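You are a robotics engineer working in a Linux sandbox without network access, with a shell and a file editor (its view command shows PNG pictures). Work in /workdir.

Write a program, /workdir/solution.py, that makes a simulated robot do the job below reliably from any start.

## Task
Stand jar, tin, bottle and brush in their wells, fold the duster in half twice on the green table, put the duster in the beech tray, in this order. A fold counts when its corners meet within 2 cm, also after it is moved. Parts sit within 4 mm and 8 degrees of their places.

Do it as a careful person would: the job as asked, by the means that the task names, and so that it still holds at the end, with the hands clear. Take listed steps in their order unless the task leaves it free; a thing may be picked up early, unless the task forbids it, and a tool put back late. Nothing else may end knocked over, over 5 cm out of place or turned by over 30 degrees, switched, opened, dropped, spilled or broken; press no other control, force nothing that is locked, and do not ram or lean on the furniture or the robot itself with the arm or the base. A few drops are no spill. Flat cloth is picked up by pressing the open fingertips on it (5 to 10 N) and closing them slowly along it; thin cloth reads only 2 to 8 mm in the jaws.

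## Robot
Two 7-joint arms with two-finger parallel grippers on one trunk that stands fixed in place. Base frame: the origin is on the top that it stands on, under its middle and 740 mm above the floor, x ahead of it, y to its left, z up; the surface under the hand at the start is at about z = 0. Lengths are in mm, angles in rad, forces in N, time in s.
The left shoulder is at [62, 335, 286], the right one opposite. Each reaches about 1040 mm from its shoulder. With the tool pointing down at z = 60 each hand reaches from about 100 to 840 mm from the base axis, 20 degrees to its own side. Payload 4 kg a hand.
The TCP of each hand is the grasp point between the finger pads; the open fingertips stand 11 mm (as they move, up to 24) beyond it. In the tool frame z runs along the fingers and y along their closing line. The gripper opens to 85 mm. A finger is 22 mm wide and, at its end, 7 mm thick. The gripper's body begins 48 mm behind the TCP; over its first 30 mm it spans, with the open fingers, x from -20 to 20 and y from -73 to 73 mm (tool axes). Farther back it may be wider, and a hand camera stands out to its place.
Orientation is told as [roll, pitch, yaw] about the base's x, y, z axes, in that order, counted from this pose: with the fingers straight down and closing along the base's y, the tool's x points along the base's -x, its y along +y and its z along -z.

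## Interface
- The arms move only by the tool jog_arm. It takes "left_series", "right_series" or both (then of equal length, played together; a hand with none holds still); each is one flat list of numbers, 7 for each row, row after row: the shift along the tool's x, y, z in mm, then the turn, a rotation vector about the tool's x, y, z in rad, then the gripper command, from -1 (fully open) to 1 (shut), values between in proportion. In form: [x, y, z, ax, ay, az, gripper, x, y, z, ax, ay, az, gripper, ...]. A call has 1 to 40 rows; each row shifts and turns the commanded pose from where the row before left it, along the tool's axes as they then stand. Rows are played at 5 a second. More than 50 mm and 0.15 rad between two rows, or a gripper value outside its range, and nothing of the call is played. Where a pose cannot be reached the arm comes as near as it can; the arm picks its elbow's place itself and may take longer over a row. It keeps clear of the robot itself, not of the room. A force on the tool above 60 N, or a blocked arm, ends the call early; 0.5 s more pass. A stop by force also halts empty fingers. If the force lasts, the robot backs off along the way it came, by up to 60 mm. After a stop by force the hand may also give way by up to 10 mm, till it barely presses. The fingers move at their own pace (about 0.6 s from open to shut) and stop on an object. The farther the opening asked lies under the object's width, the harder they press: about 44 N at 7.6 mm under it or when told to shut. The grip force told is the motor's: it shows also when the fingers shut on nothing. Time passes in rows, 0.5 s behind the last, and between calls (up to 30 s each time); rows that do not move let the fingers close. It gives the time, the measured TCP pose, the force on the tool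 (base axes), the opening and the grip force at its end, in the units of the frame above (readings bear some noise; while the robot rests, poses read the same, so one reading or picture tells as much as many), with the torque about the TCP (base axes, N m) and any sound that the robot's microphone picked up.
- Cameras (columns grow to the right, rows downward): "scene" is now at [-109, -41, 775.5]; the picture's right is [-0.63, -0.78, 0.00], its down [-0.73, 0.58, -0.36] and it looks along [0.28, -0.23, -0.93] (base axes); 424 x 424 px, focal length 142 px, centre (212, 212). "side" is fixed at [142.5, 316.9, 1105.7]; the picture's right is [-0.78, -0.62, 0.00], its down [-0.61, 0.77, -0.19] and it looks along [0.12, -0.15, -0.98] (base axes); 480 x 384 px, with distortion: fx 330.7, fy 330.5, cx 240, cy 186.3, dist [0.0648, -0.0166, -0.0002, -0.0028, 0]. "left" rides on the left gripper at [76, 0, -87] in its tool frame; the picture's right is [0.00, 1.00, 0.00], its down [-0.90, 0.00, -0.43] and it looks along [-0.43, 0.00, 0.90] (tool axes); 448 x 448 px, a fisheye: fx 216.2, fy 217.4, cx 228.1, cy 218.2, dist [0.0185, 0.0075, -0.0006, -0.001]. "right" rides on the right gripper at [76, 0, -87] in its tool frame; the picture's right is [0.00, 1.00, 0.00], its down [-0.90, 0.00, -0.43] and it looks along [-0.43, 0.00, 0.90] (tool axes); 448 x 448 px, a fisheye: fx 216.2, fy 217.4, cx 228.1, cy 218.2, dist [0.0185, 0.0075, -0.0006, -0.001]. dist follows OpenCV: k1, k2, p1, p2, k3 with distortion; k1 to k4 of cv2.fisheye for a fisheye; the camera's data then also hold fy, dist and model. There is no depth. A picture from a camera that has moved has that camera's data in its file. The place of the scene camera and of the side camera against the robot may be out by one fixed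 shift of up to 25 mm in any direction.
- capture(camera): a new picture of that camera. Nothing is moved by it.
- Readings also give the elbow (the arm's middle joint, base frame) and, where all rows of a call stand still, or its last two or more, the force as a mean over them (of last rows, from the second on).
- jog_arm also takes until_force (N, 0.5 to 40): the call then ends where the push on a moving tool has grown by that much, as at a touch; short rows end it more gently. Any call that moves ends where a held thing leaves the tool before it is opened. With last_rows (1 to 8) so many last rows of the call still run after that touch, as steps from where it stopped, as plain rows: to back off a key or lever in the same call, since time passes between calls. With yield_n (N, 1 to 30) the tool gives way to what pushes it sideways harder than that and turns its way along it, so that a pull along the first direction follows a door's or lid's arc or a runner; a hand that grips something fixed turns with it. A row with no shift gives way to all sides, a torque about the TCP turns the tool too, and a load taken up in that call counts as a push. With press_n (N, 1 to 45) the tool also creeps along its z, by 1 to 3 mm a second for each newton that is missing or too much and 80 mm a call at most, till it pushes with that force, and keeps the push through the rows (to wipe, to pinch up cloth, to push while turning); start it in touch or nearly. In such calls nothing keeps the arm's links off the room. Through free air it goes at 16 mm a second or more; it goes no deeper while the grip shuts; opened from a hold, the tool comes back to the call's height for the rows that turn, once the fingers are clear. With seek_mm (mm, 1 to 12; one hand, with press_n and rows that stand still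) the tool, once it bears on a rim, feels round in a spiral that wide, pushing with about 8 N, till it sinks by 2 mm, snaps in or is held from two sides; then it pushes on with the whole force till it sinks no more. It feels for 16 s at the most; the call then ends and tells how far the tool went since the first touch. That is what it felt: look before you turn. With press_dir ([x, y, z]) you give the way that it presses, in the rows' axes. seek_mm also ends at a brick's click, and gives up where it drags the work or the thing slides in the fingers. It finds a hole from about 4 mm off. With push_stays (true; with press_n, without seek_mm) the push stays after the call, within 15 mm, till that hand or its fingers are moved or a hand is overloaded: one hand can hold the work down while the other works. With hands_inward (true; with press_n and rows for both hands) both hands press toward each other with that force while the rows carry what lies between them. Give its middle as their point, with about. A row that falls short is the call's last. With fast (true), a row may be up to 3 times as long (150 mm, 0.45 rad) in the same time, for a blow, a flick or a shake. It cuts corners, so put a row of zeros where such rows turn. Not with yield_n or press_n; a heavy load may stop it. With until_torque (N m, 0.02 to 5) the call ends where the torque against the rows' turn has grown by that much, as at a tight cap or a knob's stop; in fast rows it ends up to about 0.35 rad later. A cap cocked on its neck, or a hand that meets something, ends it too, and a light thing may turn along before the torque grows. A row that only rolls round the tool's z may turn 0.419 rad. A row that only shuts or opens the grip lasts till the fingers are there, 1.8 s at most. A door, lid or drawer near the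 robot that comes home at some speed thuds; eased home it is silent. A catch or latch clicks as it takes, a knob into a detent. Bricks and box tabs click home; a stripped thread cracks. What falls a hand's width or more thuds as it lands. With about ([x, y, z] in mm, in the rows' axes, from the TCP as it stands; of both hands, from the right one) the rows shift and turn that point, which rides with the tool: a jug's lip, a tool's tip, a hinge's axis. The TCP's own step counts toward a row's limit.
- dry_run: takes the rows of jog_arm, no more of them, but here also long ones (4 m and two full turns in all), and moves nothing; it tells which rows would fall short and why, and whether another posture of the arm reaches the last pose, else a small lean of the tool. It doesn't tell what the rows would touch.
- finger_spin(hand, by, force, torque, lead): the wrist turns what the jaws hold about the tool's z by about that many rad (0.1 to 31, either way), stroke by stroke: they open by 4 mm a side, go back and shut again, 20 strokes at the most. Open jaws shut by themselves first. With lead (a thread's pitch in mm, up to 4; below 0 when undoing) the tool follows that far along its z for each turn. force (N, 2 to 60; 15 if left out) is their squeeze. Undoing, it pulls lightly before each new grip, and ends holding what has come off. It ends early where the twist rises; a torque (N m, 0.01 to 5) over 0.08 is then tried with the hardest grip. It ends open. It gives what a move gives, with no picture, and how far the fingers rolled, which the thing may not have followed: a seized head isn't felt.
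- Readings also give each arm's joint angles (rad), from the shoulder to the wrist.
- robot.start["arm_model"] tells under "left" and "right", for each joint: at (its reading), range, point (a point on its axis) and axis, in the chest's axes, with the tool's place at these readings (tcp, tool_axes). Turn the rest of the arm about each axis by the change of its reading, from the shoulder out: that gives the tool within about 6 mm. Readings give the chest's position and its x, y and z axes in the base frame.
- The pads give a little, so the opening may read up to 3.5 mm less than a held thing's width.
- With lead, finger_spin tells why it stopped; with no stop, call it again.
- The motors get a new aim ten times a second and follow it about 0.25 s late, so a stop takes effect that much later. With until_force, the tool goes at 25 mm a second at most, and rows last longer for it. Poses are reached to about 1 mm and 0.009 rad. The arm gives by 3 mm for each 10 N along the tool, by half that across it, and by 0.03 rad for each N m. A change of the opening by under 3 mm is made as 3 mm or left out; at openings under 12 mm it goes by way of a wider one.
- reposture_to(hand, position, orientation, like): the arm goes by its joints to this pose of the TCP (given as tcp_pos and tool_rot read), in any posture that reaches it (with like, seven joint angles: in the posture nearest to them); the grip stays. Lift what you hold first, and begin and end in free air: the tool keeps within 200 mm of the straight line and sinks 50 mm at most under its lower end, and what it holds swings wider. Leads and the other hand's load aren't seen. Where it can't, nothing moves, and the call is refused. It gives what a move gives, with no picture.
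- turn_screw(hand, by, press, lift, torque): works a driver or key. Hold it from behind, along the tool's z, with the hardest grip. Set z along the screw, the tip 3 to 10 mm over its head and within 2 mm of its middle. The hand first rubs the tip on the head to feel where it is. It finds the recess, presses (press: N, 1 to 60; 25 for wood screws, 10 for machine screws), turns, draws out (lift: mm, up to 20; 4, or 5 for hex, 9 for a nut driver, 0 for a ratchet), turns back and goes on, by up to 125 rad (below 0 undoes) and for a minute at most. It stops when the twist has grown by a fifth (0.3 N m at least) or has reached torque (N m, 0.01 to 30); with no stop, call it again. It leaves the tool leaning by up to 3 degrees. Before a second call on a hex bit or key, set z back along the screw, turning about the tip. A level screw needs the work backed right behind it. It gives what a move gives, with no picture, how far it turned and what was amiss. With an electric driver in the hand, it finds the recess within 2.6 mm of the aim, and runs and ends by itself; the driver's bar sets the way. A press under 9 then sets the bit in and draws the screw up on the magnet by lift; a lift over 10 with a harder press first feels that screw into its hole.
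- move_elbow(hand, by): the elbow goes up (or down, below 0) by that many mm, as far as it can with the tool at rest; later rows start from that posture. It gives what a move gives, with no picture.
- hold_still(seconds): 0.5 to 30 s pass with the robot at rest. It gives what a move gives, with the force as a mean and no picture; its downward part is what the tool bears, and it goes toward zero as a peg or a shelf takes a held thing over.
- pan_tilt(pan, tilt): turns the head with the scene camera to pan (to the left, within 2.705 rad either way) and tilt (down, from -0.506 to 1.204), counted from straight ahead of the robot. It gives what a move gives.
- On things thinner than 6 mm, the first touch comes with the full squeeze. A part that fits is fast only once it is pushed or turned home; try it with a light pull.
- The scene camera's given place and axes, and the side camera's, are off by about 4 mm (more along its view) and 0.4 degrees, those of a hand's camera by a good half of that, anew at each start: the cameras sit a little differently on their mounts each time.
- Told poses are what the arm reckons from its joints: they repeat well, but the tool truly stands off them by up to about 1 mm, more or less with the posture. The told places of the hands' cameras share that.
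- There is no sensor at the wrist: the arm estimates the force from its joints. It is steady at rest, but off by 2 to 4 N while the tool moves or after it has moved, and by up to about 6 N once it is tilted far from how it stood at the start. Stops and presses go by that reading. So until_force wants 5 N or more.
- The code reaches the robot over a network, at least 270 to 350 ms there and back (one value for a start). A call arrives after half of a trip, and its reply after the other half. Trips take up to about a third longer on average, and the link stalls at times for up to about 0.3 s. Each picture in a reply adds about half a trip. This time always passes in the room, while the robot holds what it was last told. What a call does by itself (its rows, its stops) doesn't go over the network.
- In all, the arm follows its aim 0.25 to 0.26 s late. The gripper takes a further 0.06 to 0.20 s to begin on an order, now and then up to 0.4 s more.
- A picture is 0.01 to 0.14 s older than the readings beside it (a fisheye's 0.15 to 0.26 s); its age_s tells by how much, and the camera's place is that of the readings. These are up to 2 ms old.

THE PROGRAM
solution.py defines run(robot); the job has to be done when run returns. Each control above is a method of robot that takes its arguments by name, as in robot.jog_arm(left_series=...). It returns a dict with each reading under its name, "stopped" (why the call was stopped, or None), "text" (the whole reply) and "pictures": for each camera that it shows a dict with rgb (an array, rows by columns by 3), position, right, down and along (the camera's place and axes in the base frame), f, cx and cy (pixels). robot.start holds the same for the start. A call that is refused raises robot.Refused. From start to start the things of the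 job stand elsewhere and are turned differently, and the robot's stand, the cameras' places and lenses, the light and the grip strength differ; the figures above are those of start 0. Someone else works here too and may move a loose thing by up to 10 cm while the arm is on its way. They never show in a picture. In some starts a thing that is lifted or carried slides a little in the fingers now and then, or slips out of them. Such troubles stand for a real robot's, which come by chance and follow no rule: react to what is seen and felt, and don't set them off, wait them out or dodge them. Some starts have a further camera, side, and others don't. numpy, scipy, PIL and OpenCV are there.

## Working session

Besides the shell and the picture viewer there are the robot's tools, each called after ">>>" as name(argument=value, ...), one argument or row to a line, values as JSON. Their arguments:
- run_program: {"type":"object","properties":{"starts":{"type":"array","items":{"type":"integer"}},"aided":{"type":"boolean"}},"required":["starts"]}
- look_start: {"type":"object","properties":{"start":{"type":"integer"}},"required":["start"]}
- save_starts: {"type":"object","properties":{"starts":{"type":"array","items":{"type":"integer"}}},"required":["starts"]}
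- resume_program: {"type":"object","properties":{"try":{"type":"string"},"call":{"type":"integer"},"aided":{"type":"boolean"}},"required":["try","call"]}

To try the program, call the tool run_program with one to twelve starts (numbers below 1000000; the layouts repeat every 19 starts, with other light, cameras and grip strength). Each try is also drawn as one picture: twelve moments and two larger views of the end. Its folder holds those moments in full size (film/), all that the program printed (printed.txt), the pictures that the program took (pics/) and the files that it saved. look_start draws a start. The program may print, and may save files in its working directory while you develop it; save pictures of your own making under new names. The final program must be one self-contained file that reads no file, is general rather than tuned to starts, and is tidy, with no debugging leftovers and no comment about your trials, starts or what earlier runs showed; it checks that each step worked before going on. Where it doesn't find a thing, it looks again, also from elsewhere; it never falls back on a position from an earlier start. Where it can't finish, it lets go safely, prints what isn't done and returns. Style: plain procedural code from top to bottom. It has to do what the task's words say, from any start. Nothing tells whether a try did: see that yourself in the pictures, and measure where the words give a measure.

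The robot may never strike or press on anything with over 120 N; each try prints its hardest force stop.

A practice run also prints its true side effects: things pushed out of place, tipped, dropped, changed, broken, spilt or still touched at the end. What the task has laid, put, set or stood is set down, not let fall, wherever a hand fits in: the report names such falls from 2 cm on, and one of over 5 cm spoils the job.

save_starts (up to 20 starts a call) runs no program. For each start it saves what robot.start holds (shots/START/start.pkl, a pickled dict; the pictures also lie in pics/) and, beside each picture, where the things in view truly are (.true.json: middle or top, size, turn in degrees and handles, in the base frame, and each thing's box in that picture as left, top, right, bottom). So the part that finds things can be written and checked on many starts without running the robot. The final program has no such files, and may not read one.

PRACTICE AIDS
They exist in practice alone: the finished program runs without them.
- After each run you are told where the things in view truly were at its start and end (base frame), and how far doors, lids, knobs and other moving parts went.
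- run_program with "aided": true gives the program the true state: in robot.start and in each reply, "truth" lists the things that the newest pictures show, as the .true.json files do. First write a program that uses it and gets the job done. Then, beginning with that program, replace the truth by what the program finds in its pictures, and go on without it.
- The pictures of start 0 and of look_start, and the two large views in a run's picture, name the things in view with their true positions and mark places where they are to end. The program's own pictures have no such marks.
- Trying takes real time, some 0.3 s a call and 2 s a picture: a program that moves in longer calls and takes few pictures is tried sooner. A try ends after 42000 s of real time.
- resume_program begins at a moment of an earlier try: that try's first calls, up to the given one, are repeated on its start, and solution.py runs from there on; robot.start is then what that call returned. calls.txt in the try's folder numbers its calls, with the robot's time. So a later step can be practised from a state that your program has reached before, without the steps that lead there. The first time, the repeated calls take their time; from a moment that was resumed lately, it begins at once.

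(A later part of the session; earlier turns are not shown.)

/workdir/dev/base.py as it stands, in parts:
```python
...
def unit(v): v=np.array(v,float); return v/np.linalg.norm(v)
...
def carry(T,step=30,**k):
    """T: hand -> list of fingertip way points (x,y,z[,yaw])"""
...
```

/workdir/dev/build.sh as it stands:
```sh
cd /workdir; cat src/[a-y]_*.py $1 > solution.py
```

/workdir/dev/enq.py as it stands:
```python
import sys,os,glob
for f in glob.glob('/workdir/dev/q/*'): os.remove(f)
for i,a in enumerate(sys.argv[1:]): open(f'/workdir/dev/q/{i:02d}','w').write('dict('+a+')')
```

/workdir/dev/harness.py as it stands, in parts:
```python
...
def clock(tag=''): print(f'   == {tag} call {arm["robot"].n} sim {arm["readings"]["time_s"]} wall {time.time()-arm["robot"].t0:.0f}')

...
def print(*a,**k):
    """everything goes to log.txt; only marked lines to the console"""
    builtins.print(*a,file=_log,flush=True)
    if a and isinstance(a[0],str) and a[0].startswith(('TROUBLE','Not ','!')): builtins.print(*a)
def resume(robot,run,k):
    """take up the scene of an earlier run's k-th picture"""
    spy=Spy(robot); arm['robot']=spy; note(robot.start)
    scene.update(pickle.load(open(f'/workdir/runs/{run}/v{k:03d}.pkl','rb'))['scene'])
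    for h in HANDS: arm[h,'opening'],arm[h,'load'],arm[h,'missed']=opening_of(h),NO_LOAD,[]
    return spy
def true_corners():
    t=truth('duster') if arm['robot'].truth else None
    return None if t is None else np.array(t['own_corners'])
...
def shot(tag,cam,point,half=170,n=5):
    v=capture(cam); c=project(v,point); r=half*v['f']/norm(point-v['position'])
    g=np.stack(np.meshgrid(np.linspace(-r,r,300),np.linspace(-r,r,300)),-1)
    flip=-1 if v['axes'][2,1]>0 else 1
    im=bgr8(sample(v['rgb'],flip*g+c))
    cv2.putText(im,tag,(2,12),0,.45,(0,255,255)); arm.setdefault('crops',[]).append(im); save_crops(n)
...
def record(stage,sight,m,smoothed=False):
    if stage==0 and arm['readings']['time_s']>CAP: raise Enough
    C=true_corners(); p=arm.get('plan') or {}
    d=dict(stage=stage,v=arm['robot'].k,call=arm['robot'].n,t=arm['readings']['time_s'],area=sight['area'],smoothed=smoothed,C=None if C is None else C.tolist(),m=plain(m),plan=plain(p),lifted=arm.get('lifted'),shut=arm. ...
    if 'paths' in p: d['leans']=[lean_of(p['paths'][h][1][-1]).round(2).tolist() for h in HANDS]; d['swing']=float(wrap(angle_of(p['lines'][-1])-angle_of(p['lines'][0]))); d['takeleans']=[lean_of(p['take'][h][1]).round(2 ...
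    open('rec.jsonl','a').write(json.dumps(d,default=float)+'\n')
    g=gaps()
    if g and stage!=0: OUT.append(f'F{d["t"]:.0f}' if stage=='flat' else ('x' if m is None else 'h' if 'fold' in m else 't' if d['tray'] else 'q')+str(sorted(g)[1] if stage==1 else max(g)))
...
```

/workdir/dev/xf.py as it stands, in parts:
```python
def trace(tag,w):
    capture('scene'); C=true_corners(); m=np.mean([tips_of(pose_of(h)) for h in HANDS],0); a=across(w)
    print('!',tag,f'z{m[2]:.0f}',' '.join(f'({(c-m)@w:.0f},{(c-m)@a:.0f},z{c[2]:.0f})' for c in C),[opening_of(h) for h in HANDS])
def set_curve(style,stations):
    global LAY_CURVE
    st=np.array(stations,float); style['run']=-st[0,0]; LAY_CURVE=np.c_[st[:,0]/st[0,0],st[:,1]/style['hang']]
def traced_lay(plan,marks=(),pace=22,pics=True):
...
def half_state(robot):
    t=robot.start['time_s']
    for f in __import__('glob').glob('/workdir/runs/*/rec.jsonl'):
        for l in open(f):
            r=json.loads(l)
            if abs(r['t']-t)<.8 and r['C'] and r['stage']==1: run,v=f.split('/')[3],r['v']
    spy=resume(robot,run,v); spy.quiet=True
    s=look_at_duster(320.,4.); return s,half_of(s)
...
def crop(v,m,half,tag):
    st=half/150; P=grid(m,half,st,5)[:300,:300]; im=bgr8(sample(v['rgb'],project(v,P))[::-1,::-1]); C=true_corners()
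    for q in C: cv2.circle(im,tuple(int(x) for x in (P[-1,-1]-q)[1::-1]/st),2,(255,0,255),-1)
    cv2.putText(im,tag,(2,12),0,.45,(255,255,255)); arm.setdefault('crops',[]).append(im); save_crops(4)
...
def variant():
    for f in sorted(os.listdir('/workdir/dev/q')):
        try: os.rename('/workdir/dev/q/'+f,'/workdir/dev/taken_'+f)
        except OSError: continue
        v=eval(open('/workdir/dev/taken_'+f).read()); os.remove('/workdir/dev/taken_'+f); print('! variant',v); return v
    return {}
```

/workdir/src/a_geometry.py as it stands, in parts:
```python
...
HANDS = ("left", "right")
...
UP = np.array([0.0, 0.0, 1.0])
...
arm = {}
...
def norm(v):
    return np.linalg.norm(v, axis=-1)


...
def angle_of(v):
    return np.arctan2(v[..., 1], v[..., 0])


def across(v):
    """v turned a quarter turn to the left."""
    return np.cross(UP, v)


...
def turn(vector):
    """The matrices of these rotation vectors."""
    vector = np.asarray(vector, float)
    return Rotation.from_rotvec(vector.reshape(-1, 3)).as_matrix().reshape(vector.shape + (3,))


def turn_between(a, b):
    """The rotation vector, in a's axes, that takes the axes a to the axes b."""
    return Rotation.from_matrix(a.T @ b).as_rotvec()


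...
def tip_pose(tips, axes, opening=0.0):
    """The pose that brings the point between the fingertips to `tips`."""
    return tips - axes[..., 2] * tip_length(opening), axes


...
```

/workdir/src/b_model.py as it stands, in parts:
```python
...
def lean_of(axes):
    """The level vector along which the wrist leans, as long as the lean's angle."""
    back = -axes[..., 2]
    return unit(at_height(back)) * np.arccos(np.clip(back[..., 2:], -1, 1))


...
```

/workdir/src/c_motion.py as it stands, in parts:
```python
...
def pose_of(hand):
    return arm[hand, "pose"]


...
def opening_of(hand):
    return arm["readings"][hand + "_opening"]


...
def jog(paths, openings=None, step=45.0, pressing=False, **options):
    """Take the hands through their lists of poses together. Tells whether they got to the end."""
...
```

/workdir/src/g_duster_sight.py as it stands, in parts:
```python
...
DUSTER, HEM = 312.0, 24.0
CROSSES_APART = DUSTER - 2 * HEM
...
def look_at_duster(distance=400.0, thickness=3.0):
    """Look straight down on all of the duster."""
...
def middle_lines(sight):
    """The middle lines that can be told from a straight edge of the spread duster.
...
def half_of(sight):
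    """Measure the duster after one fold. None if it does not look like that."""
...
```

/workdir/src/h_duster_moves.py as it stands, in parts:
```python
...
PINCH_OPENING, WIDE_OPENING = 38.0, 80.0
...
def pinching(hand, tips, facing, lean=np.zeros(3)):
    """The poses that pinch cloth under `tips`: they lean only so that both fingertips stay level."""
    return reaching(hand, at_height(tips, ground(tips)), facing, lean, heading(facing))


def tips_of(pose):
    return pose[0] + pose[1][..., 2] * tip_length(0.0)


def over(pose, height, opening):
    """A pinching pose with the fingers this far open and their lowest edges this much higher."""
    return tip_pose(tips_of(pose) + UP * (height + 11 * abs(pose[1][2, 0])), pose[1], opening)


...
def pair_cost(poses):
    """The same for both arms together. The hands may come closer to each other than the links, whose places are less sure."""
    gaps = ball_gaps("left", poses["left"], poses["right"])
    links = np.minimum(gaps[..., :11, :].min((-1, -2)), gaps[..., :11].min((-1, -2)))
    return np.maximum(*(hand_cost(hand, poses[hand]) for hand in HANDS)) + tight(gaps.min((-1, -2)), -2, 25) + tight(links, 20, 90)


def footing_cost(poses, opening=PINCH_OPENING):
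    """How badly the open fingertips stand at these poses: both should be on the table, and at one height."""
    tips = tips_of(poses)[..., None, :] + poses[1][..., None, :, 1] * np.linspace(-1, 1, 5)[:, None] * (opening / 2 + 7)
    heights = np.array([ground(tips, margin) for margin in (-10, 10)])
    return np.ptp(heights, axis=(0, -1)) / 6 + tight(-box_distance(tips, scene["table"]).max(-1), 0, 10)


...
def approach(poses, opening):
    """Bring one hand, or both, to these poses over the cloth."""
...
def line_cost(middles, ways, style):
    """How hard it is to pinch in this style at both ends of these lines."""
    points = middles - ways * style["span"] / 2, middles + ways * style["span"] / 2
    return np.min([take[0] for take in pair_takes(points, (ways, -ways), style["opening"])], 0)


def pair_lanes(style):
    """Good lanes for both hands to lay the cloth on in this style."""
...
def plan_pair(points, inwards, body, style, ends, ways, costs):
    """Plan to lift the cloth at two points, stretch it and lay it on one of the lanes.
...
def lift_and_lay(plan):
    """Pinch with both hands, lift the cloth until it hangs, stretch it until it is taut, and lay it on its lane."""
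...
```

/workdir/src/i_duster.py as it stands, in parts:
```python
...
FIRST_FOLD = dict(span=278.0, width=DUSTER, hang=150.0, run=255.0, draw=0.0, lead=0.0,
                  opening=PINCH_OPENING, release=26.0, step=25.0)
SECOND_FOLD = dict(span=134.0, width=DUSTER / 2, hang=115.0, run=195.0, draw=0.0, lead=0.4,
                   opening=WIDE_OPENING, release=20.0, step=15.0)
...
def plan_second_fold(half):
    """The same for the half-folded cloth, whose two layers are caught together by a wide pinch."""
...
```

View /workdir/runs/077_start0/crops.png

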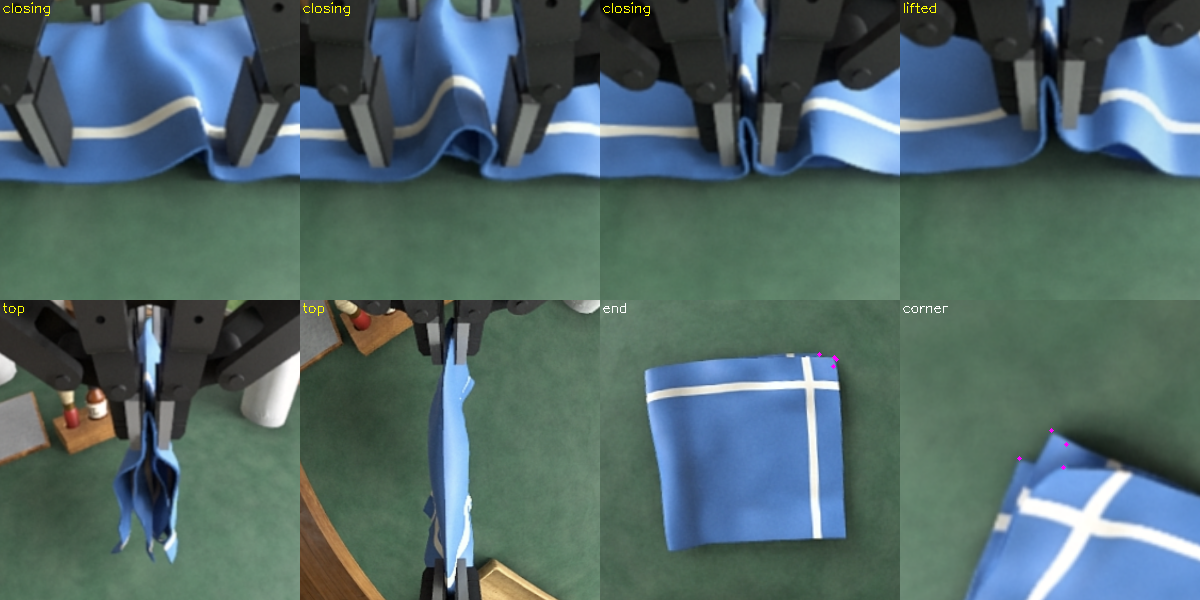

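```bash
cd /workdir; grep -A1 '^sight' runs/069_start0/log.txt | grep -v '^--' | cut -c1-200 | head -30; cat dev/corners.py | head -40; cat dev/brief.py
```

```text
sight v033 t=266 area 0.17 whole True [(0.68, [489.0, 503.0])]
   true [[389.0, 485.0, 1.0], [495.0, 543.0, 7.0], [527.0, 482.0, 1.0], [379.0, 440.0, 1.0]] 0.17 gaps [121, 138, 69, 46, 155, 154]
sight v034 t=304 area 0.38 whole True []
   true [[439.0, 186.0, 12.0], [495.0, 247.0, 2.0], [417.0, 392.0, 1.0], [304.0, 406.0, 1.0]] 0.36 gaps [83, 207, 165, 258, 249, 114]
sight v035 t=350 area 0.50 whole True [(1.02, [321.0, 177.0]), (1.01, [448.0, 243.0]), (0.59, [338.0, 304.0])]
   true [[372.0, 288.0, 31.0], [316.0, 424.0, 9.0], [476.0, 222.0, 3.0], [330.0, 149.0, 13.0]] 0.47 gaps [149, 126, 258, 146, 275, 164]
sight v036 t=435 area 0.76 whole True [(1.02, [605.0, 188.0]), (1.02, [367.0, 75.0]), (0.82, [429.0, 360.0])]
   true [[269.0, 233.0, 10.0], [418.0, 340.0, 31.0], [637.0, 177.0, 1.0], [355.0, 44.0, 6.0]] 0.73 gaps [185, 372, 275, 208, 304, 312]
sight v037 t=492 area 0.94 whole True [(1.02, [442.0, -59.0]), (1.02, [242.0, 112.0]), (0.96, [414.0, 308.0])]
   true [[207.0, 108.0, 4.0], [410.0, 340.0, 1.0], [638.0, 136.0, 2.0], [447.0, -90.0, 10.0]] 0.94 gaps [308, 432, 306, 311, 432, 296]
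sight v038 t=547 area 0.51 whole True [(1.02, [448.0, 77.0]), (1.02, [370.0, 332.0])]
   true [[474.0, 57.0, 1.0], [371.0, 355.0, 11.0], [383.0, 361.0, 8.0], [475.0, 63.0, 12.0]] 0.5 gaps [315, 317, 14, 13, 310, 312]
sight v040 t=630 area 0.27 whole True [(1.02, [474.0, 159.0])]
   true [[507.0, 160.0, 1.0], [478.0, 131.0, 1.0], [501.0, 169.0, 1.0], [503.0, 161.0, 15.0]] 0.27 gaps [41, 11, 44, 15, 41, 16]
sight v043 t=689 area 0.28 whole True []
   true [[669.0, 254.0, 14.0], [571.0, 451.0, 30.0], [662.0, 260.0, 5.0], [689.0, 258.0, 23.0]] 0.28 gaps [221, 13, 213, 22, 226, 33]
sight v044 t=692 area 0.28 whole True []
   true [[669.0, 254.0, 14.0], [571.0, 451.0, 30.0], [662.0, 260.0, 5.0], [689.0, 258.0, 23.0]] 0.28 gaps [221, 13, 213, 22, 226, 33]
sight v045 t=730 area 0.33 whole True [(1.02, [299.0, 202.0]), (0.87, [412.0, 221.0]), (0.76, [363.0, 378.0]), (0.64, [299.0, 269.0])]
   true [[398.0, 371.0, 8.0], [285.0, 195.0, 18.0], [448.0, 215.0, 1.0], [398.0, 435.0, 31.0]] 0.32 gaps [209, 164, 165, 68, 266, 228]
sight v046 t=790 area 0.40 whole True [(1.02, [294.0, 192.0]), (1.02, [360.0, 361.0]), (0.68, [328.0, 422.0])]
   true [[344.0, 228.0, 5.0], [288.0, 433.0, 26.0], [387.0, 342.0, 19.0], [282.0, 161.0, 1.0]] 0.4 gaps [214, 123, 135, 91, 273, 210]
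sight v047 t=852 area 0.45 whole True [(0.86, [368.0, 340.0]), (0.52, [314.0, 307.0])]
   true [[442.0, 191.0, 2.0], [482.0, 280.0, 4.0], [387.0, 297.0, 49.0], [212.0, 254.0, 5.0]] 0.43 gaps [98, 128, 106, 238, 271, 185]
sight v048 t=893 area 0.42 whole True []
   true [[372.0, 230.0, 3.0], [482.0, 320.0, 1.0], [423.0, 58.0, 1.0], [379.0, 110.0, 1.0]] 0.4 gaps [142, 179, 269, 120, 234, 68]
sight v049 t=932 area 0.51 whole True [(1.02, [329.0, 250.0]), (0.95, [431.0, 290.0]), (0.72, [347.0, 356.0])]
   true [[338.0, 282.0, 8.0], [477.0, 94.0, 10.0], [402.0, 305.0, 2.0], [359.0, 356.0, 1.0]] 0.5 gaps [234, 68, 224, 77, 287, 67]
sight v050 t=1004 area 0.69 whole True [(1.02, [301.0, 157.0]), (0.92, [457.0, 362.0]), (0.63, [511.0, 243.0])]
   true [[265.0, 150.0, 1.0], [496.0, 31.0, 6.0], [500.0, 208.0, 12.0], [466.0, 379.0, 1.0]] 0.69 gaps [260, 242, 177, 305, 349, 175]
import sys,re,ast,numpy as np
from scipy.optimize import least_squares
def inward(C):
    "how far each corner is drawn in, from sides and diagonals"
    Q=np.array([[-155,-155],[155,-155],[155,155],[-155,155.]]); best=None
    for m in (1,-1):
        def res(p):
            c,s=np.cos(p[2]),np.sin(p[2]); return (Q*[1,m]@np.array([[c,s],[-s,c]])+p[:2]-C[:,:2])
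        d=C[1]-C[0]
        f=least_squares(lambda p:res(p).ravel(),[*C[:,:2].mean(0),np.arctan2(d[1],d[0])],loss='cauchy',f_scale=4)
        if best is None or f.cost<best[0]: best=f.cost,np.linalg.norm(res(f.x),axis=1)
    return best[1]
if __name__=='__main__':
  for run in sys.argv[1:]:
    L=open(f'/workdir/runs/{run}/log.txt').read().split('\n'); out=[]
    for i,l in enumerate(L):
        m=re.match(r'sight v0*(\d+) t=(\d+) area (\S+)',l)
        if m and L[i+1].startswith('   true'):
            C=np.array(ast.literal_eval(re.search(r'\[\[.*?\]\]',L[i+1])[0]))
            if float(m[3])>.85: out.append(m[1]+':'+','.join(f'{d:.0f}'+(f'^{z:.0f}' if z>2 else '') for d,z in zip(inward(C),C[:,2])))
            else: out.append('.')
    print(run[4:],' '.join(out))
import sys,re
for run in sys.argv[1:]:
    L=open(f'/workdir/runs/{run}/log.txt').read().split('\n'); i=[k for k,l in enumerate(L) if '== items' in l]
    out=[]
    for l in L[i[0] if i else 0:]:
        if l.startswith('sight'): m=re.match(r'sight v0*(\d+) t=(\d+) area (\S+)',l); out.append(f'| {m[1]}:{m[3][1:] if m[3][0]=="0" else "1."}')
        elif l.startswith('pair'): p=l.split(); out.append(f'P{p[2]}/{float(p[1]):.1f}')
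        elif l.startswith('hang'): out.append('H'+l[5])
        elif l.startswith('to tray'): out.append('T')
        elif l.startswith('lifted'): out.append(l[7:].replace(' ',''))
        elif l.startswith('carry'): out.append('slip' if 'left the tool' in l else 'FORCE' if 'force' in l else 'reach')
        elif l.startswith(('Looking again','Again')): out.append('<'+l.split(':',1)[1].strip()[4:34]+'>')
        elif '== flat' in l: out.append('FLAT')
        elif l.startswith('sort '): out.append('sort')
    print(run[4:],' '.join(out),'\n')
```

```bash
cd /workdir; python3 - <<'EOF'
import json,glob,numpy as np
for f in sorted(glob.glob('runs/06[29]*/rec.jsonl')):
    for l in open(f):
        r=json.loads(l)
        if r['stage']=='flat': print(f[5:16],'flat',r['call'],r['v'],round(r['t']),'sign',r['m'].get('sign'),'doubt',r['m'].get('doubt'),end=' -> ')
        if r['stage']==1:
            m=r['m']
            if m is None: print('none'); continue
            C=np.array(r['C']); inw=np.array(m['inward']); al=np.cross([0,0,1],inw); e=np.array(m['edge'])
            print(np.round(m['depths']),np.round(m['hems']),' '.join(f'({(c-e)@inw:.0f},{(c-e)@al:.0f},{c[2]:.0f})' for c in C))
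EOF
```

```text
062_start11 flat 2 1 425 sign 1 doubt 1.677 -> [133. 133. 133.] [26. 27. 26.] (-2,155,6) (10,156,5) (6,-159,2) (6,-153,14)
[132. 134. 134.] [26. 26. 26.] (-2,155,7) (9,156,5) (5,-158,2) (5,-152,15)
069_start0/ flat 166 37 492 sign 1 doubt 3.423 -> [135. 134. 133.] [22. 24. 24.] (5,158,1) (18,-157,11) (4,-159,8) (2,153,12)
069_start0/ flat 319 51 1063 sign 1 doubt 2.75 -> [132. 134. 133.] [20. 27. 27.] (17,-163,3) (17,137,1) (0,154,17) (7,-148,1)
069_start1/ flat 257 63 777 sign 1 doubt 3.911 -> [136. 131. 133.] [24. 29. 25.] (5,-160,1) (12,-158,1) (9,160,1) (7,150,11)
069_start2/ flat 290 63 861 sign 1 doubt 7.988 -> [134. 133. 135.] [26. 28. 25.] (10,160,2) (3,154,11) (5,-156,12) (5,-156,1)
069_start3/ flat 213 40 648 sign 1 doubt 6.135 -> [132. 133. 132.] [23. 25. 24.] (-1,157,5) (3,-153,5) (11,-160,1) (7,153,1)
069_start3/ flat 309 52 993 sign 1 doubt 4.649 -> [134. 133. 132.] [23. 25. 24.] (4,-155,15) (-2,153,5) (7,161,5) (27,-139,1)
069_start4/ flat 164 36 498 sign 1 doubt 7.932 -> [122. 130. 133.] [25. 26. 24.] (10,158,1) (8,-151,8) (5,-154,15) (1,156,3)
069_start4/ flat 346 55 1106 sign -1 doubt 5.558 -> [133. 132. 137.] [26. 27. 25.] (10,-159,1) (13,-146,2) (5,154,18) (33,141,5)
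069_start5/ flat 142 34 436 sign 1 doubt 5.11 -> [133. 132. 133.] [24. 27. 24.] (10,160,1) (14,146,3) (7,-162,1) (29,-156,1)
069_start6/ flat 269 54 836 sign 1 doubt 6.412 -> [128. 134. 136.] [24. 26. 26.] (-1,-154,10) (4,152,1) (16,161,1) (19,-149,11)
```

```bash
cd /workdir; cat > dev/x37.py <<'EOF'
def tilted(p,t,z,o):
    return over(tip_pose(tips_of(p),p[1]@turn([t,0,0])),z,o)
def wrench(h): return np.array(arm['readings'][h+'_contact_force']),np.array(arm['readings'][h+'_wrist_torque'])
def pinch(poses,width=PINCH_OPENING,depth=1.0,pace=7.5):
    V=arm['V']; tb={'left':V.get('tilt',0),'right':0}; D={'left':depth,'right':3.}
    approach({h:over(p,90,width) for h,p in poses.items()},width)
    jog({h:[tilted(p,tb[h],30,width)]+[tilted(p,tb[h],10,width)]*3 for h,p in poses.items()}); w0={h:wrench(h) for h in poses}
    say=lambda:print('!',[(opening_of(h),float(round((wrench(h)[0]-w0[h][0])[2],1)),float(((wrench(h)[1]-w0[h][1])@p[1])[0].round(2)),float(round(turn_between(p[1],pose_of(h)[1])[0],3))) for h,p in poses.items()])
    jog({h:[tilted(p,tb[h],3,width)]+[tilted(p,tb[h],-D[h],width)]*3 for h,p in poses.items()},pressing=True); say()
    os=[*np.arange(width,0,-pace),0.,0.,0.]
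    for part in ((os[:3],os[3:6],os[6:]) if V.get('parts') else (os,)):
        jog({h:[tilted(p,tb[h],-D[h]+V.get('rise',.6)*(1-o/width),o) for o in part] for h,p in poses.items()},dict.fromkeys(poses,part),pressing=True); say()
    jog({h:[over(p,z,0.) for z in (1,5,25)] for h,p in poses.items()})
def hang_only(plan):
    pinch(plan["take"],plan["opening"],plan.get('depth',1.0),plan.get('pace',7.5))
    carry({h:(p[0][:1],p[1][:1]) for h,p in plan["paths"].items()},25)
    w0=across(plan['lines'][0])*np.sign(across(plan['lines'][-1])@plan['way']); trace('top',w0); print('! y of left along way',round(plan['take']['left'][1][:,1]@w0,1))
def run(robot):
    V=arm['V']=variant(); s,half=half_state(robot); arm['hem']=half['edge']
    set_curve(SECOND_FOLD,V.get('curve',[(-250,180),(-235,150),(-170,122),(-120,100),(-65,55),(-20,20),(0,11)]))
    half['edge']=half['edge']+half['inward']*(V.get('inset',16)-16); SECOND_FOLD['opening']=V.get('width',80.)
    plan=plan_second_fold(half); plan.update(depth=V.get('depth',1.),pace=V.get('pace',7.5)); hang_only(plan)
EOF
sh dev/build.sh "dev/harness.py dev/xf.py dev/x37.py"; python3 dev/enq.py "depth=3,tilt=.013" "depth=3,tilt=.03" "depth=11,tilt=.01" "depth=3,tilt=.013,inset=8"
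```

```text
(no output)
```

>>> resume_program(
  try="069_start0",
  call=181,
  aided=true,
)

```text
start 0: the program ran to its end; ended at 591 s after 12 calls; force stops 0; side effects: flannel is still touched; picture: runs/078_start0/film.png
truly, at the start (base frame, mm): oak holder middle [177.0, 73.0, 14.0], turned -39.0 degrees; beeswax jar middle [340.0, -3.0, 27.0], turned 108.0 degrees; polish tin middle [149.0, -131.0, 43.0], turned -45.0 degrees; oil bottle middle [254.0, -228.0, 15.0], turned -135.0 degrees; stubby brush middle [270.0, -52.0, 53.0], turned 97.0 degrees; duster middle [434.0, 460.0, 25.0], its own corners [[389.0, 485.0, 1.0], [495.0, 543.0, 7.0], [527.0, 482.0, 1.0], [379.0, 440.0, 1.0]], 17% lying open; green table top [88.0, 138.0, 0.0], turned 45.0 degrees; beech tray top [647.0, 341.0, 4.0], turned 63.0 degrees; beech tray middle [647.0, 341.0, 13.0], turned 63.0 degrees; polish board middle [230.0, -117.0, 4.0], turned 45.0 degrees
truly, at the end (base frame, mm): oak holder middle [176.0, 73.0, 14.0], turned -39.0 degrees; beeswax jar middle [122.0, 118.0, 35.0], turned 83.0 degrees; polish tin middle [167.0, 81.0, 43.0], turned 6.0 degrees; oil bottle middle [203.0, 52.0, 50.0], turned 73.0 degrees; stubby brush middle [237.0, 24.0, 53.0], turned 117.0 degrees; duster middle [361.0, 186.0, 128.0], its own corners [[425.0, 220.0, 58.0], [397.0, 218.0, 42.0], [425.0, 227.0, 56.0], [436.0, 200.0, 68.0]], 8% lying open; green table top [88.0, 138.0, 0.0], turned 45.0 degrees; beech tray top [647.0, 341.0, 4.0], turned 63.0 degrees; beech tray middle [647.0, 341.0, 13.0], turned 63.0 degrees; polish board middle [230.0, -117.0, 4.0], turned 45.0 degrees
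! variant {'depth': 3, 'tilt': 0.013}
! [(80.7, 8.4, -0.0, 0.009), (80.4, 7.7, 0.23, 0.004)]
! [(6.0, 8.0, 0.08, 0.01), (4.8, 4.3, 0.29, 0.009)]
! top z180 (14,-77,z58) (20,-50,z42) (20,-79,z56) (-9,-83,z68) [3.6, 4.5]
! y of left along way -1.0
```

>>> resume_program(
  try="069_start0",
  call=181,
  aided=true,
)

```text
start 0: the program ran to its end; ended at 601 s after 12 calls; force stops 0; side effects: flannel is still touched; picture: runs/079_start0/film.png
truly, at the start (base frame, mm): oak holder middle [177.0, 73.0, 14.0], turned -39.0 degrees; beeswax jar middle [340.0, -3.0, 27.0], turned 108.0 degrees; polish tin middle [149.0, -131.0, 43.0], turned -45.0 degrees; oil bottle middle [254.0, -228.0, 15.0], turned -135.0 degrees; stubby brush middle [270.0, -52.0, 53.0], turned 97.0 degrees; duster middle [434.0, 460.0, 25.0], its own corners [[389.0, 485.0, 1.0], [495.0, 543.0, 7.0], [527.0, 482.0, 1.0], [379.0, 440.0, 1.0]], 17% lying open; green table top [88.0, 138.0, 0.0], turned 45.0 degrees; beech tray top [647.0, 341.0, 4.0], turned 63.0 degrees; beech tray middle [647.0, 341.0, 13.0], turned 63.0 degrees; polish board middle [230.0, -117.0, 4.0], turned 45.0 degrees
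truly, at the end (base frame, mm): oak holder middle [176.0, 73.0, 14.0], turned -39.0 degrees; beeswax jar middle [122.0, 118.0, 35.0], turned 83.0 degrees; polish tin middle [167.0, 81.0, 43.0], turned 6.0 degrees; oil bottle middle [203.0, 52.0, 50.0], turned 73.0 degrees; stubby brush middle [237.0, 24.0, 53.0], turned 117.0 degrees; duster middle [358.0, 188.0, 128.0], its own corners [[430.0, 219.0, 58.0], [400.0, 218.0, 41.0], [423.0, 230.0, 58.0], [437.0, 180.0, 66.0]], 7% lying open; green table top [88.0, 138.0, 0.0], turned 45.0 degrees; beech tray top [647.0, 341.0, 4.0], turned 63.0 degrees; beech tray middle [647.0, 341.0, 13.0], turned 63.0 degrees; polish board middle [230.0, -117.0, 4.0], turned 45.0 degrees
! variant {'depth': 3, 'tilt': 0.03}
! [(81.3, 11.1, -0.06, 0.018), (80.4, 5.9, 0.05, 0.003)]
! [(6.0, 8.9, 0.25, 0.026), (4.5, 3.2, -0.2, 0.006)]
! top z182 (11,-82,z58) (18,-54,z41) (20,-78,z58) (-30,-77,z66) [3.6, 4.5]
! y of left along way -1.0
```

>>> resume_program(
  try="069_start0",
  call=181,
  aided=true,
)

```text
start 0: the program ran to its end; ended at 591 s after 12 calls; force stops 0; side effects: flannel is still touched; picture: runs/080_start0/film.png
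truly, at the start (base frame, mm): oak holder middle [177.0, 73.0, 14.0], turned -39.0 degrees; beeswax jar middle [340.0, -3.0, 27.0], turned 108.0 degrees; polish tin middle [149.0, -131.0, 43.0], turned -45.0 degrees; oil bottle middle [254.0, -228.0, 15.0], turned -135.0 degrees; stubby brush middle [270.0, -52.0, 53.0], turned 97.0 degrees; duster middle [434.0, 460.0, 25.0], its own corners [[389.0, 485.0, 1.0], [495.0, 543.0, 7.0], [527.0, 482.0, 1.0], [379.0, 440.0, 1.0]], 17% lying open; green table top [88.0, 138.0, 0.0], turned 45.0 degrees; beech tray top [647.0, 341.0, 4.0], turned 63.0 degrees; beech tray middle [647.0, 341.0, 13.0], turned 63.0 degrees; polish board middle [230.0, -117.0, 4.0], turned 45.0 degrees
truly, at the end (base frame, mm): oak holder middle [176.0, 73.0, 14.0], turned -39.0 degrees; beeswax jar middle [122.0, 118.0, 35.0], turned 83.0 degrees; polish tin middle [167.0, 81.0, 43.0], turned 6.0 degrees; oil bottle middle [203.0, 52.0, 50.0], turned 73.0 degrees; stubby brush middle [237.0, 24.0, 53.0], turned 117.0 degrees; duster middle [359.0, 189.0, 127.0], its own corners [[432.0, 209.0, 51.0], [401.0, 225.0, 47.0], [423.0, 229.0, 57.0], [435.0, 179.0, 62.0]], 7% lying open; green table top [88.0, 138.0, 0.0], turned 45.0 degrees; beech tray top [647.0, 341.0, 4.0], turned 63.0 degrees; beech tray middle [647.0, 341.0, 13.0], turned 63.0 degrees; polish board middle [230.0, -117.0, 4.0], turned 45.0 degrees
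! variant {'depth': 11, 'tilt': 0.01}
! [(83.1, 23.4, 0.35, 0.017), (80.7, 6.5, -0.1, 0.005)]
! [(7.2, 23.4, 0.05, 0.004), (2.7, 4.4, -0.23, 0.001)]
! top z180 (-1,-81,z51) (20,-56,z46) (19,-79,z57) (-29,-77,z61) [5.1, 2.7]
! y of left along way -1.0
```

>>> resume_program(
  try="069_start0",
  call=181,
  aided=true,
)

```text
start 0: the program ran to its end; ended at 579 s after 11 calls; force stops 0; side effects: flannel is still touched; picture: runs/081_start0/film.png
truly, at the start (base frame, mm): oak holder middle [177.0, 73.0, 14.0], turned -39.0 degrees; beeswax jar middle [340.0, -3.0, 27.0], turned 108.0 degrees; polish tin middle [149.0, -131.0, 43.0], turned -45.0 degrees; oil bottle middle [254.0, -228.0, 15.0], turned -135.0 degrees; stubby brush middle [270.0, -52.0, 53.0], turned 97.0 degrees; duster middle [434.0, 460.0, 25.0], its own corners [[389.0, 485.0, 1.0], [495.0, 543.0, 7.0], [527.0, 482.0, 1.0], [379.0, 440.0, 1.0]], 17% lying open; green table top [88.0, 138.0, 0.0], turned 45.0 degrees; beech tray top [647.0, 341.0, 4.0], turned 63.0 degrees; beech tray middle [647.0, 341.0, 13.0], turned 63.0 degrees; polish board middle [230.0, -117.0, 4.0], turned 45.0 degrees
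truly, at the end (base frame, mm): oak holder middle [176.0, 73.0, 14.0], turned -39.0 degrees; beeswax jar middle [122.0, 118.0, 35.0], turned 83.0 degrees; polish tin middle [167.0, 81.0, 43.0], turned 6.0 degrees; oil bottle middle [203.0, 52.0, 50.0], turned 73.0 degrees; stubby brush middle [237.0, 24.0, 53.0], turned 117.0 degrees; duster middle [359.0, 188.0, 127.0], its own corners [[433.0, 214.0, 55.0], [401.0, 217.0, 41.0], [425.0, 224.0, 56.0], [437.0, 180.0, 65.0]], 7% lying open; green table top [88.0, 138.0, 0.0], turned 45.0 degrees; beech tray top [647.0, 341.0, 4.0], turned 63.0 degrees; beech tray middle [647.0, 341.0, 13.0], turned 63.0 degrees; polish board middle [230.0, -117.0, 4.0], turned 45.0 degrees
! variant {'depth': 3, 'tilt': 0.013, 'inset': 8}
! [(81.3, 6.7, 0.01, 0.01), (80.4, 6.5, 0.06, 0.002)]
! [(5.1, 3.7, 0.12, 0.007), (4.8, 4.1, -0.15, -0.0)]
! top z180 (3,-79,z55) (15,-49,z41) (17,-74,z56) (-35,-72,z66) [4.5, 4.5]
! y of left along way -1.0
```

```bash
cd /workdir; python3 - <<'EOF'
s=open('dev/x37.py').read()
s=s.replace("""((os[:3],os[3:6],os[6:]) if V.get('parts') else (os,)):""","""np.split(os,V.get('parts',[])):""")
s=s.replace("""pressing=True); say()
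    jog({h:[over(p,z,0.) for z in (1,5,25)] for h,p in poses.items()})""","""pressing=True)
        if V.get('parts'): shot(f'{opening_of("left")}','left',tips_of(poses['left'])+UP*12,55,5)
    say(); jog({h:[over(p,z,0.) for z in (1,5,25)] for h,p in poses.items()})
    if V.get('parts'): shot('up','left',tips_of(pose_of('left')),55,5)""")
s=s.replace("SECOND_FOLD['opening']=V.get('width',80.)","SECOND_FOLD['opening']=V.get('width',80.); half['edge']+=across(half['inward'])*V.get('phase',0); half['fold']+=across(half['inward'])*V.get('phase2',0)")
s=s.replace("trace('top',w0);","trace('top',w0); shot('top','left',tips_of(pose_of('left'))-UP*20,70,5);")
open('dev/x37.py','w').write(s)
EOF
sh dev/build.sh "dev/harness.py dev/xf.py dev/x37.py"; python3 dev/enq.py "depth=3,parts=[2,4,6,7,8,9,10]"
```

```text
(no output)
```

>>> resume_program(
  try="069_start0",
  call=181,
  aided=true,
)

```text
start 0: the program ran to its end; ended at 606 s after 29 calls; force stops 0; side effects: flannel is still touched; picture: runs/082_start0/film.png
truly, at the start (base frame, mm): oak holder middle [177.0, 73.0, 14.0], turned -39.0 degrees; beeswax jar middle [340.0, -3.0, 27.0], turned 108.0 degrees; polish tin middle [149.0, -131.0, 43.0], turned -45.0 degrees; oil bottle middle [254.0, -228.0, 15.0], turned -135.0 degrees; stubby brush middle [270.0, -52.0, 53.0], turned 97.0 degrees; duster middle [434.0, 460.0, 25.0], its own corners [[389.0, 485.0, 1.0], [495.0, 543.0, 7.0], [527.0, 482.0, 1.0], [379.0, 440.0, 1.0]], 17% lying open; green table top [88.0, 138.0, 0.0], turned 45.0 degrees; beech tray top [647.0, 341.0, 4.0], turned 63.0 degrees; beech tray middle [647.0, 341.0, 13.0], turned 63.0 degrees; polish board middle [230.0, -117.0, 4.0], turned 45.0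 degrees
truly, at the end (base frame, mm): oak holder middle [176.0, 73.0, 14.0], turned -39.0 degrees; beeswax jar middle [122.0, 118.0, 35.0], turned 83.0 degrees; polish tin middle [167.0, 81.0, 43.0], turned 6.0 degrees; oil bottle middle [203.0, 52.0, 50.0], turned 73.0 degrees; stubby brush middle [237.0, 24.0, 53.0], turned 117.0 degrees; duster middle [359.0, 186.0, 129.0], its own corners [[429.0, 221.0, 60.0], [394.0, 219.0, 44.0], [422.0, 226.0, 56.0], [435.0, 185.0, 66.0]], 7% lying open; green table top [88.0, 138.0, 0.0], turned 45.0 degrees; beech tray top [647.0, 341.0, 4.0], turned 63.0 degrees; beech tray middle [647.0, 341.0, 13.0], turned 63.0 degrees; polish board middle [230.0, -117.0, 4.0], turned 45.0 degrees
! variant {'depth': 3, 'parts': [2, 4, 6, 7, 8, 9, 10]}
! [(80.7, 10.8, 0.05, 0.003), (80.4, 5.4, -0.33, 0.002)]
! [(4.8, 8.8, -0.02, -0.0), (3.3, 4.1, -0.39, 0.002)]
! top z181 (13,-82,z60) (21,-49,z44) (20,-77,z56) (-24,-77,z66) [4.8, 3.3]
! y of left along way -1.0
```

View /workdir/runs/082_start0/crops.png

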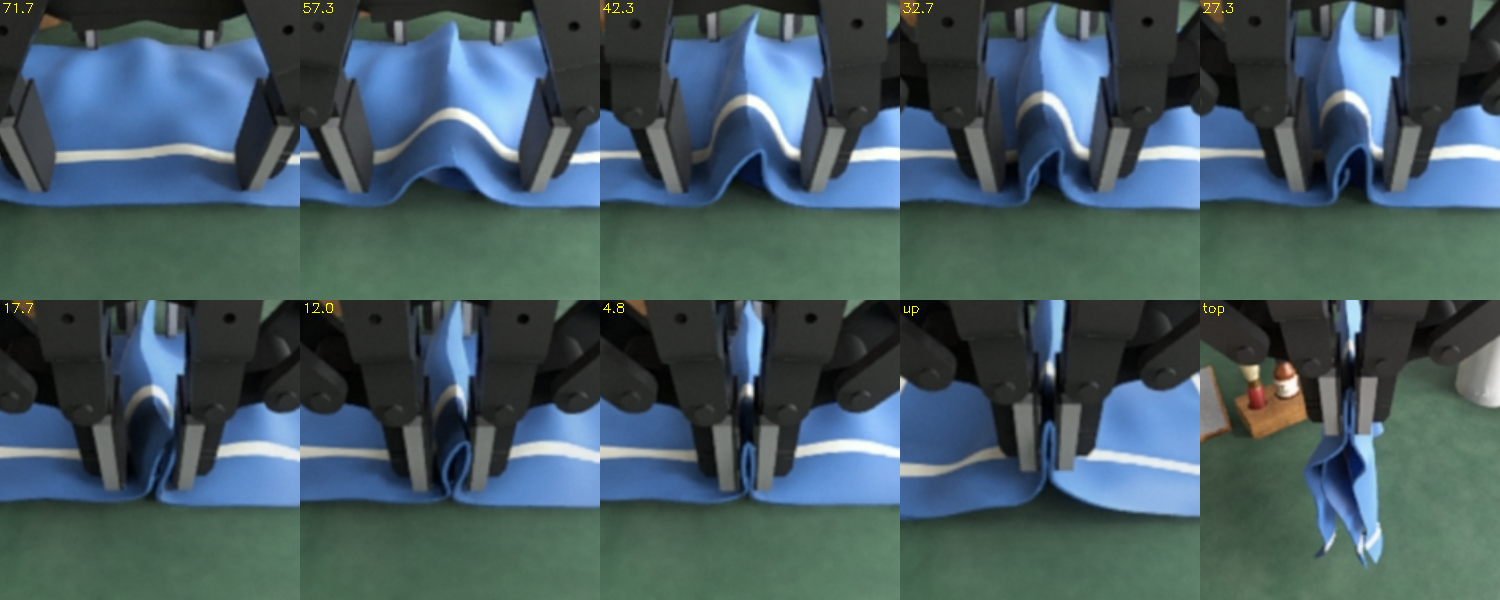

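```bash
cd /workdir; cat >> dev/xf.py <<'EOF'
def state_of(robot,stage):
    t=robot.start['time_s']
    for f in sorted(__import__('glob').glob('/workdir/runs/*/rec.jsonl')):
        for l in open(f):
            r=json.loads(l)
            if abs(r['t']-t)<.8 and r['C'] and r['stage']==stage and norm(np.array(r['C'])-np.array(arm.get('C0',r['C']))).max()<3: run,v=f.split('/')[3],r['v']
    spy=resume(robot,run,v); spy.quiet=True
EOF
cat > dev/x38.py <<'EOF'
old_takes=pair_takes
def hem_takes(points, inwards, opening):
    takes=[]; lam=arm['V'].get('lam',.45)
    for first in (0,1):
        choices=[[(spin,pinching(hand,points[i],angle_of(inwards[i])+spin,-(0. if i else lam)*inwards[i])) for spin in (0,np.pi)] for hand,i in zip(HANDS,(first,1-first))]
        for left,right in itertools.product(*choices):
            poses={"left":left[1],"right":right[1]}
            takes.append((pair_cost(poses)+sum(footing_cost(p,opening) for p in poses.values()),first,(left[0],right[0]),0.15,poses))
    return takes
def first_fold(s,shift):
    best,(ends,ways,costs)={"cost":np.inf},pair_lanes(FIRST_FOLD)
    costs=costs+line_cost(ends-ways*DUSTER/4,ways,SECOND_FOLD)
    for (doubt,(a,b),inward),sign in itertools.product([l for l in middle_lines(s) if l[0]<8],(1,-1)):
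        line=unit(b-a); style=dict(FIRST_FOLD,span=min(norm(b-a),CROSSES_APART)+12); d=inward*sign*shift
        plan=plan_pair((a-6*line+d,b+6*line+d),(line,-line),inward*sign,style,ends,ways,costs)
        best=min(best,dict(plan,cost=plan["cost"]+doubt/10+0.2*(sign<0)),key=lambda o:o["cost"])
    lift_and_lay(best)
def show_half(s,m):
    C=true_corners(); inw=m['inward']; al=across(inw); e=m['edge']
    print('! half',m['depths'].round(),m['hems'].round(),' '.join(f'({(c-e)@inw:.0f},{(c-e)@al:.0f},{c[2]:.0f})' for c in C))
def second_fold(half):
    global pair_takes
    V=arm['V']; W=V.get('width',40.); up=(80-W)/2*.8; lam=V.get('lam',.45)
    set_curve(SECOND_FOLD,[(-250-up,180+up),(-235-up,150+up),(-170-up,122+up),(-120-up*.7,100+up*.7),(-65,55),(-20,20),(0,11)])
    ends,ways,costs=pair_lanes(SECOND_FOLD); pair_takes=hem_takes; inw=half['inward']
    low=half['edge']-inw*(half['hems'][1]-HEM-1.5)
    points=low+inw*(V.get('bite',2.5)+11*math.cos(lam)),half['fold']-inw*9; line=unit(points[1]-points[0])
    style=dict(SECOND_FOLD,span=norm(points[1]-points[0])+V.get('extra',0),opening=W)
    plan=min((plan_pair(points,(line,-line),across(line)*sign,style,ends,ways,costs) for sign in (1,-1)),key=lambda p:p['cost']); pair_takes=old_takes
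    print('! cost',plan['cost'],[lean_of(plan['take'][h][1]).round(2) for h in HANDS]); plan.update(depth=V.get('depth',2.)); return traced_lay(plan,(),pics=True)
def run(robot):
    V=arm['V']=variant(); state_of(robot,'flat'); s=look_at_duster(400.,2.)
    first_fold(s,V.get('shift',4.5)); s=look_at_duster(320.,4.); half=half_of(s); record(1,s,half); show_half(s,half); crop(s['view'],s['box'][0],180,'half'); clock('half')
    second_fold(half)
EOF
sh dev/build.sh "dev/harness.py dev/xf.py dev/x38.py"; python3 dev/enq.py "shift=4.5"
```

```text
(no output)
```

>>> resume_program(
  try="069_start0",
  call=166,
  aided=true,
)

```text
start 0: the program ran to its end; ended at 618 s after 40 calls; force stops 0; side effects: none; picture: runs/083_start0/film.png
truly, at the start (base frame, mm): oak holder middle [177.0, 73.0, 14.0], turned -39.0 degrees; beeswax jar middle [340.0, -3.0, 27.0], turned 108.0 degrees; polish tin middle [149.0, -131.0, 43.0], turned -45.0 degrees; oil bottle middle [254.0, -228.0, 15.0], turned -135.0 degrees; stubby brush middle [270.0, -52.0, 53.0], turned 97.0 degrees; duster middle [434.0, 460.0, 25.0], its own corners [[389.0, 485.0, 1.0], [495.0, 543.0, 7.0], [527.0, 482.0, 1.0], [379.0, 440.0, 1.0]], 17% lying open; green table top [88.0, 138.0, 0.0], turned 45.0 degrees; beech tray top [647.0, 341.0, 4.0], turned 63.0 degrees; beech tray middle [647.0, 341.0, 13.0], turned 63.0 degrees; polish board middle [230.0, -117.0, 4.0], turned 45.0 degrees
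truly, at the end (base frame, mm): oak holder middle [176.0, 73.0, 14.0], turned -39.0 degrees; beeswax jar middle [122.0, 118.0, 35.0], turned 83.0 degrees; polish tin middle [167.0, 81.0, 43.0], turned 6.0 degrees; oil bottle middle [203.0, 52.0, 50.0], turned 73.0 degrees; stubby brush middle [237.0, 24.0, 53.0], turned 117.0 degrees; duster middle [406.0, 86.0, 5.0], its own corners [[424.0, 192.0, 3.0], [417.0, 188.0, 15.0], [426.0, 193.0, 13.0], [431.0, 180.0, 1.0]], 26% lying open; green table top [88.0, 138.0, 0.0], turned 45.0 degrees; beech tray top [647.0, 341.0, 4.0], turned 63.0 degrees; beech tray middle [647.0, 341.0, 13.0], turned 63.0 degrees; polish board middle [230.0, -117.0, 4.0], turned 45.0 degrees
! variant {'shift': 4.5}
! half [135. 134. 133.] [23. 25. 25.] (5,159,1) (19,-157,11) (5,-159,7) (3,153,12)
! cost 0.3786913143750441 [array([0.43, 0.13, 0.  ]), array([0., 0., 0.])]
! top z197 (-3,73,z50) (-14,62,z55) (-11,75,z54) (27,74,z62) [3.6, 2.4]
! st7 z12 (-141,79,z3) (-143,70,z15) (-141,81,z14) (-127,78,z1) [3.6, 2.7]
! end (-3,2,z3) (-4,-6,z15) (-3,4,z13) (10,1,z1) 21
```

View /workdir/runs/083_start0/crops.png

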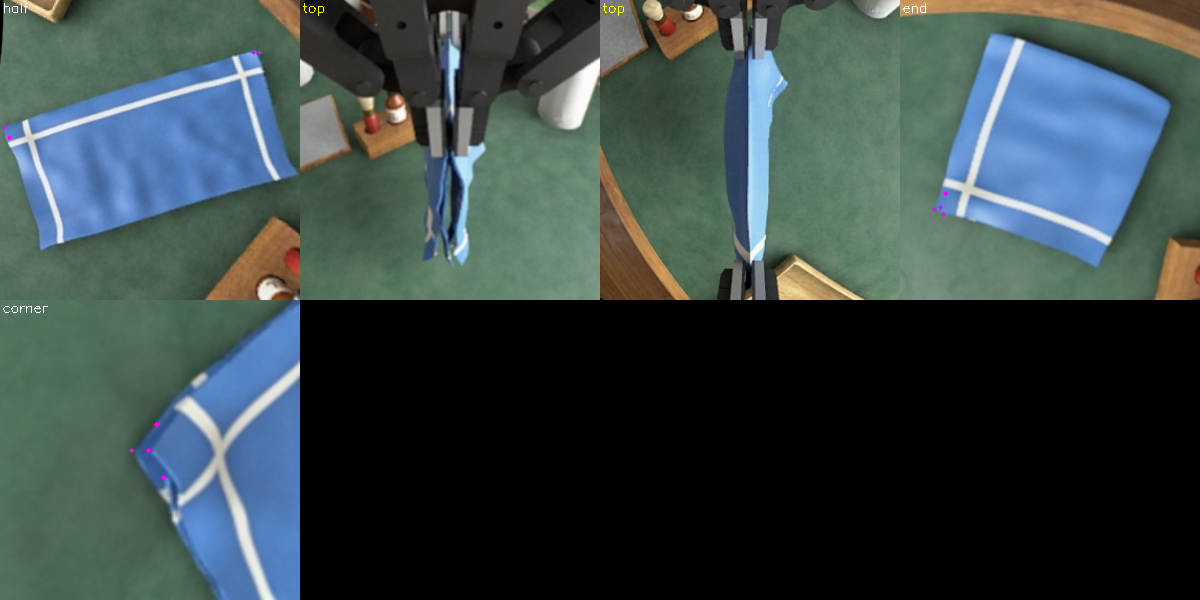

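```bash
cd /workdir; python3 - <<'EOF'
s=open('dev/x38.py').read()
s=s.replace("points=low+inw*(V.get('bite',2.5)+11*math.cos(lam)),half['fold']-inw*9;","points=low+inw*(V.get('bite',2.5)+11*math.cos(lam))+across(inw)*V.get('phase',0),half['fold']-inw*9+across(inw)*V.get('phase2',0);")
s=s.replace("plan.update(depth=V.get('depth',2.)); return traced_lay(plan,(),pics=True)","""plan.update(depth=V.get('depth',2.))
    if V.get('lay'): return traced_lay(plan,V.get('marks',()),pics=False)
    pinch(plan["take"],plan["opening"],plan['depth']); carry({h:(p[0][:1],p[1][:1]) for h,p in plan["paths"].items()},25)
    trace('top',across(plan['lines'][0])*np.sign(across(plan['lines'][-1])@plan['way']))""")
s+='''
def run(robot):
    V=arm['V']=variant(); s,half=half_state(robot); second_fold(half)
'''
open('dev/x38.py','w').write(s)
EOF
sh dev/build.sh "dev/harness.py dev/xf.py dev/x38.py"; python3 dev/enq.py "bite=8" "bite=-3" "phase=7,bite=3" "lam=.2,bite=3" "lam=.6,bite=3,width=50,phase=-4"
```

```text
(no output)
```

>>> resume_program(
  try="069_start0",
  call=181,
  aided=true,
)

```text
start 0: the program ran to its end; ended at 577 s after 11 calls; force stops 0; side effects: flannel is still touched; picture: runs/084_start0/film.png
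truly, at the start (base frame, mm): oak holder middle [177.0, 73.0, 14.0], turned -39.0 degrees; beeswax jar middle [340.0, -3.0, 27.0], turned 108.0 degrees; polish tin middle [149.0, -131.0, 43.0], turned -45.0 degrees; oil bottle middle [254.0, -228.0, 15.0], turned -135.0 degrees; stubby brush middle [270.0, -52.0, 53.0], turned 97.0 degrees; duster middle [434.0, 460.0, 25.0], its own corners [[389.0, 485.0, 1.0], [495.0, 543.0, 7.0], [527.0, 482.0, 1.0], [379.0, 440.0, 1.0]], 17% lying open; green table top [88.0, 138.0, 0.0], turned 45.0 degrees; beech tray top [647.0, 341.0, 4.0], turned 63.0 degrees; beech tray middle [647.0, 341.0, 13.0], turned 63.0 degrees; polish board middle [230.0, -117.0, 4.0], turned 45.0 degrees
truly, at the end (base frame, mm): oak holder middle [176.0, 73.0, 14.0], turned -39.0 degrees; beeswax jar middle [122.0, 118.0, 35.0], turned 83.0 degrees; polish tin middle [167.0, 81.0, 43.0], turned 6.0 degrees; oil bottle middle [203.0, 52.0, 50.0], turned 73.0 degrees; stubby brush middle [237.0, 24.0, 53.0], turned 117.0 degrees; duster middle [358.0, 188.0, 130.0], its own corners [[428.0, 208.0, 48.0], [407.0, 216.0, 55.0], [420.0, 219.0, 55.0], [426.0, 183.0, 59.0]], 9% lying open; green table top [88.0, 138.0, 0.0], turned 45.0 degrees; beech tray top [647.0, 341.0, 4.0], turned 63.0 degrees; beech tray middle [647.0, 341.0, 13.0], turned 63.0 degrees; polish board middle [230.0, -117.0, 4.0], turned 45.0 degrees
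! variant {'bite': 8}
! cost 0.3425491417762723 [array([0.43, 0.13, 0.  ]), array([0., 0., 0.])]
! top z195 (2,78,z48) (-12,59,z54) (-12,73,z55) (27,69,z59) [3.9, 2.4]
```

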